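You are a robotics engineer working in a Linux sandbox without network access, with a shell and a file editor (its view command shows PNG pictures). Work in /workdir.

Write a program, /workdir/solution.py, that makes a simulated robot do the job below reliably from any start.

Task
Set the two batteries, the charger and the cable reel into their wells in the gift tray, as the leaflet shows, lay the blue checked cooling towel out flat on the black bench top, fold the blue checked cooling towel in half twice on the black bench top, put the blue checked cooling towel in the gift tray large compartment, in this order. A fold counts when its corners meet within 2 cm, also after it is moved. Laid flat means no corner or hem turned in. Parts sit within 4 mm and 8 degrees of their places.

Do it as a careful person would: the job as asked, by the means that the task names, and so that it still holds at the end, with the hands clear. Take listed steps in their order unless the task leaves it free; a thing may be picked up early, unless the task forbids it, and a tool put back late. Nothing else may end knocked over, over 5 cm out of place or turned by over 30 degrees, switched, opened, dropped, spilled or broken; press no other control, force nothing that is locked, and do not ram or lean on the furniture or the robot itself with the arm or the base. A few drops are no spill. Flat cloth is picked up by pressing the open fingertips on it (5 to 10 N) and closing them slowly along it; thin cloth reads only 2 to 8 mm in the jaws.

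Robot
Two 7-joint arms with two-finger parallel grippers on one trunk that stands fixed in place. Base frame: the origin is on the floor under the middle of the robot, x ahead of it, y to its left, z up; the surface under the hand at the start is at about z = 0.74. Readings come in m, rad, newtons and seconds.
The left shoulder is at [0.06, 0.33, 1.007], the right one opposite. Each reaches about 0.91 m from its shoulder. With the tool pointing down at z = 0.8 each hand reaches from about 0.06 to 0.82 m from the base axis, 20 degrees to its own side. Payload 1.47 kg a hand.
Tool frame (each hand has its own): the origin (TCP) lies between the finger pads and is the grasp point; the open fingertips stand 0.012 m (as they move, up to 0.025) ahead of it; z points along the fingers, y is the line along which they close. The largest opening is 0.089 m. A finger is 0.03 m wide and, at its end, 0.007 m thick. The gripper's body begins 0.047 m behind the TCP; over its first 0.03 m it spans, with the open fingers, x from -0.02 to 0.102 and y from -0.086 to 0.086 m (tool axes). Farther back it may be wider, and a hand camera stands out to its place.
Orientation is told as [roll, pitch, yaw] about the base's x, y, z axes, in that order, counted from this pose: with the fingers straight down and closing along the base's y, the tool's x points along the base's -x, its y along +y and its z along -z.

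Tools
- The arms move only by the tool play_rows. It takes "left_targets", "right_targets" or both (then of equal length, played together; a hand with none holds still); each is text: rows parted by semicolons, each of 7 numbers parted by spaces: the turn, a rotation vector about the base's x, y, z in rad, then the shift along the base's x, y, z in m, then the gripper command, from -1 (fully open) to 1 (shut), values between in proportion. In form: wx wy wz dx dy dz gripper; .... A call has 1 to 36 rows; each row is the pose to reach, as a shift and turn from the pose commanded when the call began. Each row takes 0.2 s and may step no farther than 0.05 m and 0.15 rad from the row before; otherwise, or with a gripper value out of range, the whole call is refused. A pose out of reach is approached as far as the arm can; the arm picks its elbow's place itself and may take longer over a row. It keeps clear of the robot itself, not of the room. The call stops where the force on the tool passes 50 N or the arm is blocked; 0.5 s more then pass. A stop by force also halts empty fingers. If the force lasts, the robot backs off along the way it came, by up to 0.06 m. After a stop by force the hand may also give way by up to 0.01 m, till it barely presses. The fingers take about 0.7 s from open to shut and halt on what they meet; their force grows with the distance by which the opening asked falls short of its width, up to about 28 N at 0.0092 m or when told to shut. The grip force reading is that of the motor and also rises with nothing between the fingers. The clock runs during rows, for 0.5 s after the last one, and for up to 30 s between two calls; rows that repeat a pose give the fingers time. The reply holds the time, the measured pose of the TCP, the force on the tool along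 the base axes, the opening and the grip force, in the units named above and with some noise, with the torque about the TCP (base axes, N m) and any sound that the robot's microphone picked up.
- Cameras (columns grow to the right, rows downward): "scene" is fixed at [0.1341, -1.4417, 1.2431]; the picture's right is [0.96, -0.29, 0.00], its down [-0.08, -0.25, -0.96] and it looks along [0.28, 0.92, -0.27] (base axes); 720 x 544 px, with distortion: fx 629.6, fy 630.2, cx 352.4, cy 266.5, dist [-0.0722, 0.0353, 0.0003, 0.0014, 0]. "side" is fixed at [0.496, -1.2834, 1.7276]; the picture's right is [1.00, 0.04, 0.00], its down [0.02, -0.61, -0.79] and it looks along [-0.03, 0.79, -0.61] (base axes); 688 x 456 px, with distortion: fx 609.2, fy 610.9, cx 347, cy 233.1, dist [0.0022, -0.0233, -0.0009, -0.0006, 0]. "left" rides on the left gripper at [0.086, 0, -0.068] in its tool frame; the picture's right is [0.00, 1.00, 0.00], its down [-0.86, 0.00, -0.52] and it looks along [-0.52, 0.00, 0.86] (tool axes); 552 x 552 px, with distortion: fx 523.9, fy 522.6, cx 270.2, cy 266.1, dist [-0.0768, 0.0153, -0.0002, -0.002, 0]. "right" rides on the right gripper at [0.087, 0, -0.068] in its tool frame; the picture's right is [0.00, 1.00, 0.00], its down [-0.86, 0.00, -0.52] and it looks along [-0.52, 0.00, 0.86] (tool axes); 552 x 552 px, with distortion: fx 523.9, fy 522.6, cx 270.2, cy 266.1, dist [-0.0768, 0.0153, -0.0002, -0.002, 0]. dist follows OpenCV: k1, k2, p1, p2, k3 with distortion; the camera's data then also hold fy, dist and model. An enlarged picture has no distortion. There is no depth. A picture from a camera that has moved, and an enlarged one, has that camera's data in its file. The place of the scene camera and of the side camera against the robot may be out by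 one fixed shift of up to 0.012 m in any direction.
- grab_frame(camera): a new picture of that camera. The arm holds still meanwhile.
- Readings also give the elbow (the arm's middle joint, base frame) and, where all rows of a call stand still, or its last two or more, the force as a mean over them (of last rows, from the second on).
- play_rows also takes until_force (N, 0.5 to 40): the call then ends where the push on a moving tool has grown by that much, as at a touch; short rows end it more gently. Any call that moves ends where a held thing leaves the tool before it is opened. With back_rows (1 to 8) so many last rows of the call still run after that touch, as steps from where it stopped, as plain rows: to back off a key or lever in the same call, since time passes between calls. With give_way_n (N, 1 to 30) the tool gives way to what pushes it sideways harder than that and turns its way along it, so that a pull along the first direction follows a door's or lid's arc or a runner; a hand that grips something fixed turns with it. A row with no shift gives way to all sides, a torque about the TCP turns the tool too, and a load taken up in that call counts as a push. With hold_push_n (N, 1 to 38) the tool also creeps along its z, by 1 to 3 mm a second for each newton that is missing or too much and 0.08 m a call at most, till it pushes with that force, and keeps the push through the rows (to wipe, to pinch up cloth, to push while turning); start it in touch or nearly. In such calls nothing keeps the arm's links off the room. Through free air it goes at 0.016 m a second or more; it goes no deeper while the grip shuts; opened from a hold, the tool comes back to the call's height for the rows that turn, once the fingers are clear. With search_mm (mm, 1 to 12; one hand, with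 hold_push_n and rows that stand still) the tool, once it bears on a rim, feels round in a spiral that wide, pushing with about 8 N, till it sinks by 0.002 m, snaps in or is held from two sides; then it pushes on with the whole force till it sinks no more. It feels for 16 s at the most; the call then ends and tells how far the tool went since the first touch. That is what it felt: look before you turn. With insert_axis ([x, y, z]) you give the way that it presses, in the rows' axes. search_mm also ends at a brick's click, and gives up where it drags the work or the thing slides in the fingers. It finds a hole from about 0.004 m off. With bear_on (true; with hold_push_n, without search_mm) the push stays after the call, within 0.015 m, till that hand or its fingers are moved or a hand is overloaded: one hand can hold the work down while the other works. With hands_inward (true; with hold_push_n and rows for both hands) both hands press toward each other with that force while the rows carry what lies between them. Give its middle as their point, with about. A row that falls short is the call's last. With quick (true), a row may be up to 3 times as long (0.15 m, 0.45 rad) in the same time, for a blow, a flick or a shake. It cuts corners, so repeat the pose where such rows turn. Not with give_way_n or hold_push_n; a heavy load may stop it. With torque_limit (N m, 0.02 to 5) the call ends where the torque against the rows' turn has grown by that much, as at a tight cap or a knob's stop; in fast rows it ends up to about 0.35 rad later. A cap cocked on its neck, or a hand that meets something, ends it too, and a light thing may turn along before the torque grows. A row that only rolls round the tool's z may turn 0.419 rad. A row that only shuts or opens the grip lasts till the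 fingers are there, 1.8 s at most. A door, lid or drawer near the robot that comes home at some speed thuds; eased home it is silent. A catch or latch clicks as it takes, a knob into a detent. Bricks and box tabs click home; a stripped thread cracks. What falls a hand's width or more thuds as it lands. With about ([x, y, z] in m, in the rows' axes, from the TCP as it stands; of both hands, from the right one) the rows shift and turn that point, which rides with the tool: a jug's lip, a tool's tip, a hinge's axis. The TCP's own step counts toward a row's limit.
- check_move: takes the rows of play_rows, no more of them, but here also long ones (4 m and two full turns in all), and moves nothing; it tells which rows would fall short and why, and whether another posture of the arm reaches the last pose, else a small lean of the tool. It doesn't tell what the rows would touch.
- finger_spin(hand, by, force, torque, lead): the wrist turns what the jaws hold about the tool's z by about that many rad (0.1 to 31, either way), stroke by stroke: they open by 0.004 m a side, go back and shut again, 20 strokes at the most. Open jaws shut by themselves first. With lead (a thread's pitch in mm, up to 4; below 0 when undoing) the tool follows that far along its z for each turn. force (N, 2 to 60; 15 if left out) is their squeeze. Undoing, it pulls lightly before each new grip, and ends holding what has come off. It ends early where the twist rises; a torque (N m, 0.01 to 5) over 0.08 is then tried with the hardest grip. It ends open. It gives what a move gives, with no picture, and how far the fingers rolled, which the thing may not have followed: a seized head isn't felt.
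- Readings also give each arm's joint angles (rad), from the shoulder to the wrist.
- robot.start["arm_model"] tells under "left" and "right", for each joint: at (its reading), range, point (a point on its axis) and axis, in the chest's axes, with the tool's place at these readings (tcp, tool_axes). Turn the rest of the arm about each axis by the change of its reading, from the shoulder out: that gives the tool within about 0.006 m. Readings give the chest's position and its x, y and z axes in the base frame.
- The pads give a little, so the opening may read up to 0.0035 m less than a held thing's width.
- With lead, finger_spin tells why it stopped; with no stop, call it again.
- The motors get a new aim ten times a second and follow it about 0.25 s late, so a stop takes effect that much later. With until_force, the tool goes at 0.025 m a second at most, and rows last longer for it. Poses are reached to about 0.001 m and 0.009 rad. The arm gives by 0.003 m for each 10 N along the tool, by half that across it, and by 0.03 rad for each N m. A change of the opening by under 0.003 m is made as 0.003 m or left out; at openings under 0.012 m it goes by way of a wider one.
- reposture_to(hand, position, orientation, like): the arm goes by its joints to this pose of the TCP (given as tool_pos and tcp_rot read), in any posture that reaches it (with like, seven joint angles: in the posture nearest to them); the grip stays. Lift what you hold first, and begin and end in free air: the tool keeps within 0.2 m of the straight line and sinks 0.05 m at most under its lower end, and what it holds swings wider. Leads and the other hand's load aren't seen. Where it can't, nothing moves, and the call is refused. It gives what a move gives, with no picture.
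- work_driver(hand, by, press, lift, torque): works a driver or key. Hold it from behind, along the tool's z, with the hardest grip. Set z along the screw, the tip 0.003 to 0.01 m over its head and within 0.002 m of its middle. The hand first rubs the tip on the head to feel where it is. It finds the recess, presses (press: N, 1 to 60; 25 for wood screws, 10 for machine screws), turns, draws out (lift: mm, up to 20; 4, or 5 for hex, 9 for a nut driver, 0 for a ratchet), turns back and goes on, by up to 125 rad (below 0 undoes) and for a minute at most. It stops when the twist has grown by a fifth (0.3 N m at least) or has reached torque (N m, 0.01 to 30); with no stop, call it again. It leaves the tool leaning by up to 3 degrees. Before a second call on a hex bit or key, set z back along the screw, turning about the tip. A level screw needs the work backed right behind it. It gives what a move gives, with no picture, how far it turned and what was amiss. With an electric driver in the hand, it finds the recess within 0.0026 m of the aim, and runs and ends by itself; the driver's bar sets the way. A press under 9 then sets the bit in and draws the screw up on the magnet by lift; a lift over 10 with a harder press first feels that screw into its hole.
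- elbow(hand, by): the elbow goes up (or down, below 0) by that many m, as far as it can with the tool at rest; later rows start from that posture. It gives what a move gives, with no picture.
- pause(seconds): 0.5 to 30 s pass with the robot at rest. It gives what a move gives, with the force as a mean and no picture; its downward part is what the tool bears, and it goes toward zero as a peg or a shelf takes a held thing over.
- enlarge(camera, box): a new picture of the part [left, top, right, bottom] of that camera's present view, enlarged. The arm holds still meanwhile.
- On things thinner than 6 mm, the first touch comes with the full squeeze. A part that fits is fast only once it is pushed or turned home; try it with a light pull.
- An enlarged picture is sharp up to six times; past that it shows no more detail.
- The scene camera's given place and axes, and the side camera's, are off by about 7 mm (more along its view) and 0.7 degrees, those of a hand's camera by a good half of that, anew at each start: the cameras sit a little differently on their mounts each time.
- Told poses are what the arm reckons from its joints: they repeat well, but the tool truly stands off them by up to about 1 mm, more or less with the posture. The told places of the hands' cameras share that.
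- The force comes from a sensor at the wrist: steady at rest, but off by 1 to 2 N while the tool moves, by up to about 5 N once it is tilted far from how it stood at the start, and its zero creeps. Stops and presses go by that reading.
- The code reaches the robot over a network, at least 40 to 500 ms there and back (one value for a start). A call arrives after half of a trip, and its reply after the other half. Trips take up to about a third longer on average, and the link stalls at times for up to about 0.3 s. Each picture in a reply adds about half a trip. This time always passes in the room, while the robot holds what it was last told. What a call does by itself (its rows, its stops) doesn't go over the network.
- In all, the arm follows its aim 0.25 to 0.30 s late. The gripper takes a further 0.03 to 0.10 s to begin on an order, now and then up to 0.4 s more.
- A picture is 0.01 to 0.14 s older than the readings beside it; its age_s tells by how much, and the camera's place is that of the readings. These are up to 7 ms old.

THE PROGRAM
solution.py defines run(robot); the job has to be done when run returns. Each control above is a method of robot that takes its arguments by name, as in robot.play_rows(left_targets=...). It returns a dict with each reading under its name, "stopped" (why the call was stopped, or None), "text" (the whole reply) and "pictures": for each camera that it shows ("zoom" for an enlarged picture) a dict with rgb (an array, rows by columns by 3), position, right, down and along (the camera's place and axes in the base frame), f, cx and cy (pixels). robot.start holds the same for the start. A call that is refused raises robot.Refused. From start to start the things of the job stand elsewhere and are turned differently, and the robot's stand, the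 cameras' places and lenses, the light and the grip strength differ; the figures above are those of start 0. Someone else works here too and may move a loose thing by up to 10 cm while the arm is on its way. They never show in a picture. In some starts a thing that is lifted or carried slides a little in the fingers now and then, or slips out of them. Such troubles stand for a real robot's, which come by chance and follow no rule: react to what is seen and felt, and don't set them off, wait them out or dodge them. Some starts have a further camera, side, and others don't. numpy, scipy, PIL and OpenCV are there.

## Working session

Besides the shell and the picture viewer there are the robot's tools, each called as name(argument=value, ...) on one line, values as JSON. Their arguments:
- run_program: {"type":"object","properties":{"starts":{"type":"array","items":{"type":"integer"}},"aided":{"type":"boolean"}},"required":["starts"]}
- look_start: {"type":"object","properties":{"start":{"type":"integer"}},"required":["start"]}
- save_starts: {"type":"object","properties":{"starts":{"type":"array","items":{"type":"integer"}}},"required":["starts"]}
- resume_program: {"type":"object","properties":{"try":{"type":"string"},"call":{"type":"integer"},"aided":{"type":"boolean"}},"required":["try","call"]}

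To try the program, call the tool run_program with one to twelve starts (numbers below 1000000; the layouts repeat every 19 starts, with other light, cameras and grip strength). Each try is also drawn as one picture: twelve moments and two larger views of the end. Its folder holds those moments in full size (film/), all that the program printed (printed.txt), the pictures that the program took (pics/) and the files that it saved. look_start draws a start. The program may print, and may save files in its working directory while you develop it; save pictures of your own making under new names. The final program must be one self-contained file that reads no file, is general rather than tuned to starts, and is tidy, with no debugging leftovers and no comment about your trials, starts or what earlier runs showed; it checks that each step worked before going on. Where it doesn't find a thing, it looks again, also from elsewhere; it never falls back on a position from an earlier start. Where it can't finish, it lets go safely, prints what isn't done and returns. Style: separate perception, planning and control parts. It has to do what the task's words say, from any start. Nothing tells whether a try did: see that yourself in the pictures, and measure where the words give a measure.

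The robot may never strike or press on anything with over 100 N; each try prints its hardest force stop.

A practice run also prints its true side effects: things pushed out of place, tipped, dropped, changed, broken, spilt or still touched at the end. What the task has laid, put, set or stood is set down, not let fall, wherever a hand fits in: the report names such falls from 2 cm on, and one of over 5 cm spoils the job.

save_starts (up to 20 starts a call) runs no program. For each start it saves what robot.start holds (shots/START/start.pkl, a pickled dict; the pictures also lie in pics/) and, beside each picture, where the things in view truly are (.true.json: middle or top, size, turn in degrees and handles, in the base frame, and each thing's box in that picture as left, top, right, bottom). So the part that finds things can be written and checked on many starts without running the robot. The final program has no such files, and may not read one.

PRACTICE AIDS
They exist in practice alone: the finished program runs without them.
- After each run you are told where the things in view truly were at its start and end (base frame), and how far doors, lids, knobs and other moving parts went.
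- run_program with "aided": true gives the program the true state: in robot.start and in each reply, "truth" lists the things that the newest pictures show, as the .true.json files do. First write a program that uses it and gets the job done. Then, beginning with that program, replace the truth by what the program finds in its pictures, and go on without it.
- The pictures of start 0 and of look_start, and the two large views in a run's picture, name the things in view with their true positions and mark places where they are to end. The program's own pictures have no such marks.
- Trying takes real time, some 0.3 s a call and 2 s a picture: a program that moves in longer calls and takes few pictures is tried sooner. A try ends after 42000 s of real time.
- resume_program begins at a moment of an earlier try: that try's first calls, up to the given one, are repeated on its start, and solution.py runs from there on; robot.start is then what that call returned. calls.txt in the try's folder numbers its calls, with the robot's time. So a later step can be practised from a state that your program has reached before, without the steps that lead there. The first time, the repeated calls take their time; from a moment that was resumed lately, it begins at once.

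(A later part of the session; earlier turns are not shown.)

```bash
cd /workdir; ls dev; wc -l dev/*.py
```

```text
_st.py
a_head.py
b_cloth.py
b_see.py
b_tray.py
base0.py
c_cloth.py
c_ctl.py
c_plan.py
cz.py
d_ctl.py
dbg.py
dbg2.py
e1.py
e_cloth.py
e_parts.py
env.py
lay.py
ld.py
lg.sh
mix.py
mk.sh
mkr.py
mont.py
mounts.pkl
old
pl.sh
raw.py
states.pkl
sub.py
t1.py
t10.py
t11.py
t12.py
t13.py
t14.py
t15.py
t16.py
t17.py
t18.py
t19.py
t2.py
t20.py
t21.py
t3.py
t4.py
t5.py
t6.py
t7.py
t8.py
t9.py
x1.py
x10.py
x11.py
x12.py
x13.py
x14.py
x15.py
x16.py
x17.py
x2.py
x3.py
x4.py
x5.py
x6.py
x7.py
x8.py
x9.py
xlib.py
    11 dev/_st.py
   126 dev/a_head.py
   291 dev/b_cloth.py
   223 dev/b_see.py
   162 dev/b_tray.py
    61 dev/base0.py
   235 dev/c_cloth.py
    81 dev/c_ctl.py
   126 dev/c_plan.py
     9 dev/cz.py
   143 dev/d_ctl.py
   112 dev/dbg.py
   120 dev/dbg2.py
    31 dev/e1.py
   502 dev/e_cloth.py
   307 dev/e_parts.py
    28 dev/env.py
     7 dev/lay.py
    28 dev/ld.py
    10 dev/mix.py
    22 dev/mkr.py
    18 dev/mont.py
     8 dev/raw.py
     4 dev/sub.py
    15 dev/t1.py
     4 dev/t10.py
    14 dev/t11.py
    15 dev/t12.py
    21 dev/t13.py
    10 dev/t14.py
     7 dev/t15.py
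    15 dev/t16.py
    16 dev/t17.py
    37 dev/t18.py
    21 dev/t19.py
    14 dev/t2.py
     9 dev/t20.py
    12 dev/t21.py
    20 dev/t3.py
    24 dev/t4.py
    15 dev/t5.py
    11 dev/t6.py
    15 dev/t7.py
    16 dev/t8.py
    12 dev/t9.py
     8 dev/x1.py
    21 dev/x10.py
    43 dev/x11.py
    44 dev/x12.py
     8 dev/x13.py
    46 dev/x14.py
    38 dev/x15.py
     7 dev/x16.py
    22 dev/x17.py
    20 dev/x2.py
    10 dev/x3.py
     8 dev/x4.py
     9 dev/x5.py
    24 dev/x6.py
    30 dev/x7.py
     7 dev/x8.py
    27 dev/x9.py
    26 dev/xlib.py
  3386 total
```

```bash
cd /workdir/dev; cat e_cloth.py
```

```text
# ---------------------------------------------------------------- the job: handling cloth

class Slipped(Exception):
    """The towel is not where the hands expect it."""


class ClothHandler:
    """Sees, pinches, carries and releases the towel."""

    def __init__(self, bench):
        self.bench, self.arms, self.eyes = bench, bench.arms, bench.eyes
        self.area = WorkArea(bench.find_edge(), bench.tray)
        self.last_seen = self.area.centre + [0.1, 0.15]
        self.facing = {}

    def sheet(self, view, z=CLOTH_Z):
        return Sheet(view, functools.partial(self.area.shows_bench, view), z)

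    def view_from_above(self, hand, xy, distance):
        target = at_height(xy, BENCH_Z)
        yaws = SIDE[hand] * math.pi * np.array([0.5, 1.5, 1.0])
        poses = [viewpoint(hand, target, distance, yaw, self.bench.tray, tilt=0.45) for yaw in yaws]
        pose = next(filter(None, poses), None)
        if pose:
            self.arms.approach({hand: pose})
        return self.eyes.look(hand)

    def survey(self, distance=0.52, z=CLOTH_Z):
        """The whole towel as seen from above; it is searched for where it is not in its last place."""
        shifts = itertools.product((0.0, 0.25), (0.0, 0.3, -0.3))
        for xy in [self.last_seen] + [self.area.centre + shift for shift in shifts]:
            for _ in range(3):
                sheet = self.sheet(self.view_from_above(self.free_hand_for(xy), xy, distance), z)
                if sheet.area < 0.003:
                    break
                aim, xy = xy, (sheet.outline.min(axis=0) + sheet.outline.max(axis=0)) / 2
                if np.linalg.norm(xy - aim) < 0.05:
                    break
            if sheet.area > 0.003:
                self.last_seen = xy
                return sheet
        raise Unfinished("the towel was not found")

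    def free_hand_for(self, xy):
        """The hand that is nearer to a place, after the other has made room."""
        hand, other = HANDS if xy[1] > -0.09 else HANDS[::-1]
        self.bench.park(other)
        return hand

    def hover_over(self, grip, spots, yaws):
        """Brings open hands over spots on the towel's edge and returns these as seen from there."""
        self.arms.approach({hand: grip.start(hand, spot, yaws[hand]).shifted(0.075 * UP).but(opening=FULL_OPENING)
                            for hand, spot in spots.items()})
        seen = {}
        for hand, spot in spots.items():
            sheet = self.sheet(self.eyes.look(hand))
            if not len(sheet.outline) or np.linalg.norm(sheet.outline - spot.p, axis=1).min() > 0.022 + spot.blunt:
                raise Slipped
            seen[hand] = next((new for new in sheet.corners if new.score > 0.4 and new.gap_to(spot) < 0.015
                               and new.inward @ spot.inward > 0.9), spot)
            note("hover", hand, _D.n - 1, spot.p, (seen[hand].p - spot.p) * 1000, seen[hand].blunt * 1000, seen[hand].score)
        return seen

    def press_on(self, grip, spots, yaws):
        """Sets the open fingertips down and tips each hand until both its fingers bear.

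        Returns the grips as they then are, by hand."""
        arms, grips = self.arms, dict.fromkeys(spots, grip)
        starts = {hand: grip.start(hand, spot, yaws[hand]) for hand, spot in spots.items()}
        arms.move({hand: pose.shifted(0.02 * UP) for hand, pose in starts.items()}, step=0.02, settle=2)
        unloaded = {hand: arms.load(hand) for hand in spots}
        arms.move(starts, step=0.01)
        for _ in range(7):
            arms.move({hand: grips[hand].pose(hand, spot, yaws[hand], grip.opening, tips_of(arms.pose[hand])[2])
                       for hand, spot in spots.items()}, settle=3, hold_push_n=grip.push)
            levers = {hand: bearing_point(arms.load(hand) - unloaded[hand], arms.pose[hand]) @ spot.inward
                      for hand, spot in spots.items()}
            note("  touch", *[(grips[h].thick * 1000, tips_of(arms.pose[h])[2] * 1000, (arms.load(h) - unloaded[h])[2], levers[h] * 1000) for h in spots])
            uneven = [hand for hand in spots if not -0.05 < levers[hand] < 0.012]
            if not uneven:
                break
            grips.update({hand: grips[hand].levelled(levers[hand]) for hand in uneven})
        return grips

    def take(self, grip, spots, yaws):
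        return self.pinch(grip, self.hover_over(grip, spots, yaws), yaws)

    def pinch(self, grip, spots, yaws):
        """Pinches the towel at some spots and lifts them a little. Returns the hands' poses at the pinch."""
        arms = self.arms
        grips = self.press_on(grip, spots, yaws)
        arms.move({hand: grips[hand].closing(hand, spot, yaws[hand], tips_of(arms.pose[hand])[2])
                   for hand, spot in spots.items()}, hold_push_n=grip.push)
        arms.move({hand: arms.pose[hand].shifted(0.002 * UP) for hand in spots})
        arms.move({hand: arms.pose[hand].but(opening=0.0) for hand in spots})
        note("pinched", *[arms.opening(hand) * 1000 for hand in spots])
        pinched = {hand: arms.pose[hand] for hand in spots}
        self.carry({hand: tip_pose(hand, tips_of(pose) + at_height(spots[hand].inward * 0.003, 0.0), 0.02, pose.yaw)
                    for hand, pose in pinched.items()})
        self.facing.update({hand: yaws[hand] - angle_of(spot.inward) for hand, spot in spots.items()})
        return pinched

    def yaw_for(self, hand, inner):
        """The yaw that has a hand's inner finger on the given side."""
        return wrap(inner + self.facing[hand], middle_yaw(hand, self.area.centre))

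    def holds(self, hand):
        return self.arms.pose[hand].opening == 0 and self.arms.opening(hand) > 0.0004

    def carry(self, paths, step=0.03, **options):
        """Moves hands that hold the towel, and sees that they still do."""
        stopped = self.arms.move(paths, step=step, **options)
        if stopped or not all(map(self.holds, paths)):
            note("slipped", *[self.arms.opening(hand) * 1000 for hand in paths])
            raise Slipped

    def release(self, *hands, opening=0.05):
        arms = self.arms
        arms.move({hand: arms.pose[hand].but(opening=opening) for hand in hands}, jaw=0.012)
        arms.move({hand: arms.pose[hand].at_z(max(arms.pose[hand].p[2], 0.85)) for hand in hands})

    def put_down(self):
        """Lays whatever the hands still hold down in the work area and lets it go."""
        arms, area = self.arms, self.area
        holding = list(filter(self.holds, HANDS))
        for hand in set(HANDS) - set(holding[:1]):
            self.release(hand)
            self.bench.park(hand)
        for hand in holding[:1]:
            now = arms.pose[hand]
            line = laying_line(area.centre - [0.06, 0.0], area.centre + [0.14, 0.0], 0.2)
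            stations = [(now.p[:2], HANGING), (line[0][0], HANGING), *line]
            arms.move({hand: [tip_pose(hand, xy, max(height, 0.03), now.yaw) for xy, height in stations]}, step=0.03)
            self.release(hand)
            self.last_seen = area.centre

    def let_go(self):
        """Lowers what the hands still hold to just above the bench or the tray, and releases it there."""
        for hand in (hand for hand in HANDS if self.arms.pose[hand].opening == 0):
            pose = self.arms.pose[hand]
            if self.holds(hand):
                self.arms.move({hand: pose.at_z(min(pose.p[2], 0.81 if self.area.tray.covers(pose.p, 0.05) else 0.785))})
            self.release(hand)

    def shake_out(self):
        """Hangs the towel from a pleat in its top layer, which undoes its folds, and lays it in the work area."""
        for _ in range(4):
            view = self.view_from_above(self.free_hand_for(self.last_seen), self.last_seen, 0.45)
            cloth = blue_cloth(view, self.area.tray)
            hand, spot = pleat_spot(cloth, self.area.tray) if len(cloth) > 500 else (None, None)
            if hand is None:
                return
            yaw = jaw_yaw(hand, spot)
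            self.bench.park(HANDS[hand == "left"])
            self.arms.approach({hand: PLEAT_GRIP.start(hand, spot, yaw).shifted(0.08 * UP)})
            try:
                self.pinch(PLEAT_GRIP, {hand: spot}, {hand: yaw})
                return self.put_down()
            except Slipped:
                self.let_go()

    def brush(self, hand, start, end, gap):
        """Passes the closed fingers over the cloth, `gap` above the bench, to turn a hem back out."""
        arms, yaw = self.arms, jaw_yaw(hand, Corner(end, unit(start - end)))
        first = tip_pose(hand, start, gap, yaw)
        arms.approach({hand: first.shifted(0.035 * UP)})
        arms.move({hand: first}, step=0.012)
        arms.move({hand: tip_pose(hand, end, gap, yaw)}, step=0.005, until_force=5)
        arms.move({hand: arms.pose[hand].at_z(0.84)})

    def smooth(self, corners, layers, sweep=True):
        """Slides the top layer at some corners, given by hand with their shifts, and turns their tips back out."""
        def paths(heights):
            return {hand: smoothing_path(hand, *corners[hand], heights[hand], sweep) for hand in corners}

        arms, push = self.arms, SMOOTHING_GRIP.push
        for hand in set(HANDS) - set(corners):
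            self.bench.park(hand)
        starts = {hand: path[0] for hand, path in paths(dict.fromkeys(corners, 0.004 + 0.0015 * layers)).items()}
        if not arms.approach({hand: pose.shifted(0.03 * UP) for hand, pose in starts.items()}):
            return
        arms.move(starts, step=0.01, settle=2)
        arms.move(starts, settle=4, hold_push_n=push)
        note("  press", *[(tips_of(arms.pose[h])[2] * 1000, arms.force(h)) for h in corners])
        arms.move(paths({hand: tips_of(arms.pose[hand])[2] for hand in corners}), settle=1, hold_push_n=push)
        note("  slid", *[(tips_of(arms.pose[h])[2] * 1000, arms.force(h)) for h in corners])
        arms.move({hand: arms.pose[hand].at_z(0.84) for hand in corners})


# ---------------------------------------------------------------- the job: laying the towel out flat

class Spreader:
    """Gets two corners of a long edge into the hands and lays the towel out from them."""

    def __init__(self, cloth):
        self.cloth, self.arms, self.area = cloth, cloth.arms, cloth.area

    def lay_flat(self):
        """Returns the towel as seen once it lies flat in the work area."""
        before, idle = None, 0
        for _ in range(12):
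            sheet, flat = self.smooth_out()
            if flat:
                return sheet
            idle = idle + 1 if before and sheet.lies_as(before) else 0
            corners, before = idle < 2 and near_corners(sheet, self.area), sheet
            try:
                if corners:
                    self.turn_over(corners)
                elif idle == 3:
                    self.cloth.shake_out()
                else:
                    self.untangle(sheet)
            except Slipped:
                self.cloth.put_down()
        raise Unfinished("the towel does not lie flat")

    def smooth_out(self):
        """Turns the corners of a towel that lies open back out. Returns it as then seen, and whether it lies flat."""
        for lap in range(3):
            sheet = self.cloth.survey()
            shape = sheet.shape
            if not shape or not shape.is_like(FLAT, 0.03) or np.linalg.norm(shape.middle - self.area.centre) > 0.05:
                break
            doubtful = [corner for corner in shape.corners if corner.blunt > (0.0105 if lap else 0.006)]
            if not doubtful or lap == 2:
                return sheet, not doubtful and shape.is_like(FLAT)
            for corner in doubtful:
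                self.cloth.smooth({"left" if corner.p[1] > shape.middle[1] else "right": (corner, np.zeros(2))}, layers=1)
        return sheet, False

    def draw_taut(self, xy, inner):
        """Lifts the towel clear in both hands and draws them apart. Returns their distance and their yaws."""
        arms, cloth, height = self.arms, self.cloth, TOWEL_SHORT + 0.05
        apart = (arms.pose["left"].p - arms.pose["right"].p)[:2]
        span = min(np.linalg.norm(apart) - 0.02, 0.42)
        yaws = {hand: cloth.yaw_for(hand, inner[hand]) for hand in HANDS}
        closer = at_height(unit(apart) * 0.012, 0.0)
        cloth.carry({hand: within_reach(hand, arms.pose[hand].at_z(0.92).shifted(-SIDE[hand] * closer)) for hand in HANDS})
        cloth.carry(side_by_side(xy, height, span - 0.025, yaws), settle=2)
        slack = arms.force("right")[1] - arms.force("left")[1]
        while span < HANGING:
            cloth.carry(side_by_side(xy, height, span, yaws), settle=2)
            note("  span", span, arms.force("right")[1] - arms.force("left")[1] - slack)
            if arms.force("right")[1] - arms.force("left")[1] - slack > 1.0:
                break
            span += 0.008
        return span - 0.008, yaws

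    def lay_out(self, left_inner):
        """Lays the towel down from the corners in both hands. False, with both held, if they are no neighbours."""
        area, cloth = self.area, self.cloth
        span, yaws = self.draw_taut((area.near + 0.07, area.middle), {"left": left_inner, "right": -math.pi / 4})
        if span > 0.39:
            return False
        line = laying_line(np.array([area.near - 0.045, area.middle]), np.array([area.far - 0.02, area.middle]), 0.275)
        cloth.carry(as_paths([side_by_side(xy, height, span, yaws) for xy, height in line]))
        cloth.release(*HANDS)
        cloth.last_seen = area.centre
        return True

    def turn_over(self, corners):
        """Takes the near corners and lays the towel out anew, face down, with these at the far side."""
        self.cloth.take(CORNER_GRIP, corners, {hand: leading_yaw(hand, corner) for hand, corner in corners.items()})
        if not self.lay_out(math.pi / 4):
            raise Slipped

    def lay_triangle(self):
        """Lays the towel down folded along the diagonal that the hands hold, which shows its other two corners.

        False if what they hold is too short to be the diagonal."""
        area, y = self.area, max(self.area.right + 0.29, 0.05)
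        span, yaws = self.draw_taut((area.near + 0.07, y), {"left": -math.pi / 2, "right": math.pi / 2})
        line = laying_line(np.array([area.near, y]), np.array([area.near + 0.27, y]), 0.23)
        self.cloth.carry(as_paths([side_by_side(xy, max(height, 0.012), span, yaws) for xy, height in line]))
        self.cloth.last_seen = np.array([area.near + 0.17, y])
        return span > 0.34

    def untangle(self, sheet):
        """Hangs the towel from one corner, which shows another. With no corner to be seen, any tip will do."""
        cloth, area = self.cloth, self.area
        corner = next((c for c in sheet.corners if c.score > 1.0 and can_pinch("left", c, area.tray)), None)
        middle = sheet.outline.mean(axis=0)
        tips = sorted(sheet.outline[::10], key=lambda p: -np.linalg.norm(p - middle))
        first = corner or next((tip for tip in map(sheet.tip_at, tips) if can_pinch("left", tip, area.tray)), None)
        if first is None or not sheet.sure.all() and area.tray.covers(sheet.outline, 0.02).any():
            return cloth.shake_out()
        cloth.bench.park("right")
        note("first", bool(corner))
        cloth.take(CORNER_GRIP, {"left": first}, {"left": leading_yaw("left", first)})
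        self.trail()
        if corner:
            self.take_second_corner()
        else:
            cloth.release("left")

    def trail(self):
        """Hangs the towel from the left hand and lays it down lengthwise, its far end toward the right hand."""
        now, area, yaw = self.arms.pose["left"], self.area, self.cloth.yaw_for("left", -math.pi / 2)
        start = np.array([area.near + 0.17, max(area.right + 0.08, -0.12)])
        line = laying_line(start, start + [0.0, HANGING], HANGING - 0.04)
        self.cloth.carry({"left": [tip_pose("left", now.p[:2], 0.2, now.yaw), tip_pose("left", (start[0], now.p[1]), 0.45, yaw)]
                          + [tip_pose("left", xy, max(height, 0.02), yaw) for xy, height in line]})
        self.cloth.last_seen = start + [0.0, HANGING / 2]

    def take_second_corner(self):
        """With one corner in the left hand, the right takes corners until the two hold a long edge."""
        cloth, arms = self.cloth, self.arms
        for _ in range(3):
            held = arms.pose["left"].p[:2]
            sheet = cloth.sheet(cloth.view_from_above("right", (self.area.near + 0.14, held[1] - 0.31), 0.46))
            if not len(sheet.outline):
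                raise Slipped
            note("second", _D.n - 1, [(c.score, np.linalg.norm(c.p - held)) for c in sheet.corners if c.score > 0.3], *(towel_truth() or []))
            neighbour = next((c for c in sheet.corners if c.score > 0.6 and 0.325 < np.linalg.norm(c.p - held) < 0.39
                              and c.inward @ heading(angle_of(held - c.p) - math.pi / 4) > 0.9
                              and can_pinch("right", c, self.area.tray)), None)
            if neighbour:
                cloth.take(CORNER_GRIP, {"right": neighbour}, {"right": leading_yaw("right", neighbour)})
                if self.lay_out(math.pi / 4 if lies_on_top(sheet, neighbour) else -0.75 * math.pi):
                    return
            else:
                tip = sheet.tip_farthest_from(held)
                cloth.take(CORNER_GRIP, {"right": tip}, {"right": jaw_yaw("right", tip)})
            diagonal = self.lay_triangle()
            cloth.release("right")
            if not diagonal:
                break
        cloth.release("left")


# ---------------------------------------------------------------- the job: folding and packing the towel

class Folder:
    """Folds the flat towel twice and puts it in the tray."""

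    def __init__(self, cloth, flat):
        self.cloth, self.arms, self.area = cloth, cloth.arms, cloth.area
        self.sheet, self.phases = flat, flat.corner_phases()

    def lies_like(self, size, slack):
        return bool(self.sheet.shape) and self.sheet.shape.is_like(size, slack)

    def fold_twice(self):
        """Whether the towel has come to lie folded twice with its corners together."""
        for fold, unfolded in ((self.fold_lengthwise, FLAT), (self.fold_across, HALF)):
            for _ in range(4):
                note("==", fold.__name__)
                if fold():
                    break
                if not self.lies_like(unfolded, 0.016):
                    return False
            else:
                return False
        return True

    def fold_lengthwise(self):
        """Takes the far corners onto the near ones."""
        cloth, sheet = self.cloth, self.sheet
        near_right, far_right, far_left, near_left = map(sheet.corner_by_check, sheet.shape.corners, self.phases)
        spots, targets = {"left": far_left, "right": far_right}, {"left": near_left, "right": near_right}
        turns = {hand: -SIDE[hand] * math.pi / 2 for hand in HANDS}
        short = 0.007 * sheet.shape.middle_of("near").inward
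        try:
            starts = cloth.take(SCOOP_GRIP, spots, {hand: jaw_yaw(hand, spots[hand], turns[hand]) for hand in HANDS})
            cloth.carry({hand: fold_arc(hand, starts[hand], target.p + 0.03 * target.inward + short, turns[hand],
                                        np.zeros(2), 0.1, 0.012) for hand, target in targets.items()}, step=0.02)
            cloth.release(*HANDS, opening=0.04)
            cloth.last_seen = (sheet.shape.middle + sheet.shape.middle_of("near").p) / 2
        except Slipped:
            cloth.let_go()
        return self.align(HALF, [near_left, near_right])

    def fold_across(self):
        """Takes the left end, both layers of it, onto the right end."""
        cloth, shape, grip = self.cloth, self.sheet.shape, TWO_LAYER_GRIP
        corner = self.sheet.outermost(shape.corners[0])
        spot, target = (replace(end, p=end.p - 0.012 * corner.edges[0]) for end in map(shape.middle_of, ("left", "right")))
        turn = wrap(angle_of(-target.inward) - angle_of(spot.inward))
        try:
            start = cloth.take(grip, {"left": spot}, {"left": jaw_yaw("left", spot)})["left"]
            cloth.carry({"left": fold_arc("left", start, target.p + (grip.depth + 0.004) * target.inward, turn,
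                                          -0.3 * target.inward, 0.09, 0.02)}, step=0.025)
            cloth.release("left", opening=0.04)
            cloth.last_seen = (shape.middle + target.p) / 2
        except Slipped:
            cloth.let_go()
        self.sheet = cloth.survey(0.4)
        if not self.lies_like(QUARTER, 0.035):
            return False
        self.brush_flap(corner)
        return self.align(QUARTER, [corner])

    def brush_flap(self, corner):
        """The pinch leaves the flap's hem turned back: one hand holds the towel while the other brushes it out."""
        arms, (hold, strokes) = self.arms, brushing_plan(corner)
        arms.approach({"left": hold.shifted(0.05 * UP)})
        arms.move({"left": hold}, step=0.012)
        arms.move({"left": hold}, settle=3, hold_push_n=6, bear_on=True)
        for start, end in strokes:
            self.cloth.brush("right", start, end, 0.007)
        arms.move({"left": arms.pose["left"].at_z(0.85)})

    def align(self, size, lower):
        """Slides the corners that were turned over onto the lower ones, as these were noted. True if they meet."""
        layers = 2 if size is HALF else 4
        for lap in range(5):
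            sheet = self.sheet = self.cloth.survey(0.52 if size is HALF else 0.36, BENCH_Z + 0.0015 * layers)
            if not self.lies_like(size, 0.035):
                return False
            near_right, _, _, near_left = sheet.shape.corners
            if size is HALF:
                stacks = [sheet.stack_at(near_left, self.phases[2][::-1], 1, 2), sheet.stack_at(near_right, self.phases[1][::-1], 0, 2)]
            else:
                stacks = [sheet.stack_at(near_right, self.phases[3][::-1], 1, 3)]
            moves = [(top, offset_to_lower(top, outer, noted)) for (top, outer), noted in zip(stacks, lower)]
            note("align", *[(mm(s), t.score) for t, s in moves])
            moves = [move for move in moves if np.linalg.norm(move[1]) > 0.004 + 0.001 * lap or size is HALF and not lap]
            if not moves:
                return self.lies_like(size, 0.018)
            self.cloth.smooth(dict(zip(HANDS, moves)), layers)
        return False

    def put_in_tray(self):
        """Tows the towel by its closed corner, where all layers hang together. True if it then lies folded in the tray."""
        cloth, bench, shape, hand = self.cloth, self.cloth.bench, self.sheet.shape, "right"
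        bench.park("left")
        bench.locate_tray()
        tray = self.area.tray = bench.tray
        corner, bearing = shape.corners[2], angle_of(shape.points[2] - shape.points[0])
        for _ in range(5):
            note("== tow", corner.p, bearing)
            yaws = {hand: jaw_yaw(hand, corner, 1.5 * (tray.yaw + PACKED_BEARING - bearing))}
            try:
                if tray.covers(corner.p, 0.05):
                    self.arms.approach({hand: FOUR_LAYER_GRIP.start(hand, corner, yaws[hand]).shifted(0.075 * UP)})
                    start = cloth.pinch(FOUR_LAYER_GRIP, {hand: corner}, yaws)[hand]
                else:
                    start = cloth.take(FOUR_LAYER_GRIP, {hand: corner}, yaws)[hand]
                cloth.carry({hand: towing_path(hand, start, bearing, tray)}, step=0.025)
                cloth.release(hand, opening=0.04)
            except Slipped:
                cloth.let_go()
            grip = tips_of(self.arms.pose[hand])[:2]
            bearing += self.arms.pose[hand].yaw - yaws[hand]
            cloth.last_seen = grip - 0.1 * heading(bearing)
            seen = blue_cloth(cloth.view_from_above(hand, cloth.last_seen, 0.38), tray)
            note("packed", _D.n - 1, len(seen) and (bounding_box(seen), tray.local(seen).min(0), tray.local(seen).max(0)), *(towel_truth() or []))
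            if not is_folded_twice(seen):
                break
            if in_compartment(seen, tray):
                return self.align_in_tray(hand, leading_corner(seen, grip - 0.3 * heading(bearing))[0])
            corner, bearing = leading_corner(seen, grip)
            if not can_pinch(hand, corner, tray, FOUR_LAYER_GRIP):
                break
        return False

    def align_in_tray(self, hand, corner):
        """Draws the flap, which the way into the tray shifts, back onto the open corner. True if the corners meet."""
        cloth = self.cloth
        for lap in range(5):
            sheet = cloth.sheet(cloth.view_from_above(hand, corner.p + 0.08 * corner.inward, 0.36), TRAY_FLOOR + 0.006)
            top, corner = sheet.stack_at(corner, self.phases[3][::-1], 1, 3)
            shift = offset_to_lower(top, corner)
            note("align tray", _D.n - 1, mm(shift), top.score, tips())
            if np.linalg.norm(shift) < 0.005 + 0.001 * lap:
                return True
            cloth.smooth({hand: (top, shift)}, layers=7, sweep=False)
        return False


# ---------------------------------------------------------------- the whole job

def pack_towel(bench):
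    cloth = ClothHandler(bench)
    for _ in range(LAPS):
        folder = Folder(cloth, Spreader(cloth).lay_flat())
        folded = folder.fold_twice()
        if folded and folder.put_in_tray():
            return
        if folded or cloth.survey().area < 0.7 * TOWEL_LONG * TOWEL_SHORT:
            cloth.shake_out()
    raise Unfinished("the towel does not lie folded in the tray")


def set_parts(bench):
    bench.get_to_know()
    PartSetter(bench).set_all()


def run(robot):
    bench = Bench(robot)
    steps = [("the parts into their wells", set_parts), ("the towel flat, folded twice and into the tray", pack_towel)]
    try:
        while steps:
            steps[0][1](bench)
            del steps[0]
    except (Unfinished, robot.Refused) as trouble:
        print("Not done: %s (%s)" % ("; ".join(name for name, _ in steps), trouble))
    bench.withdraw()
```

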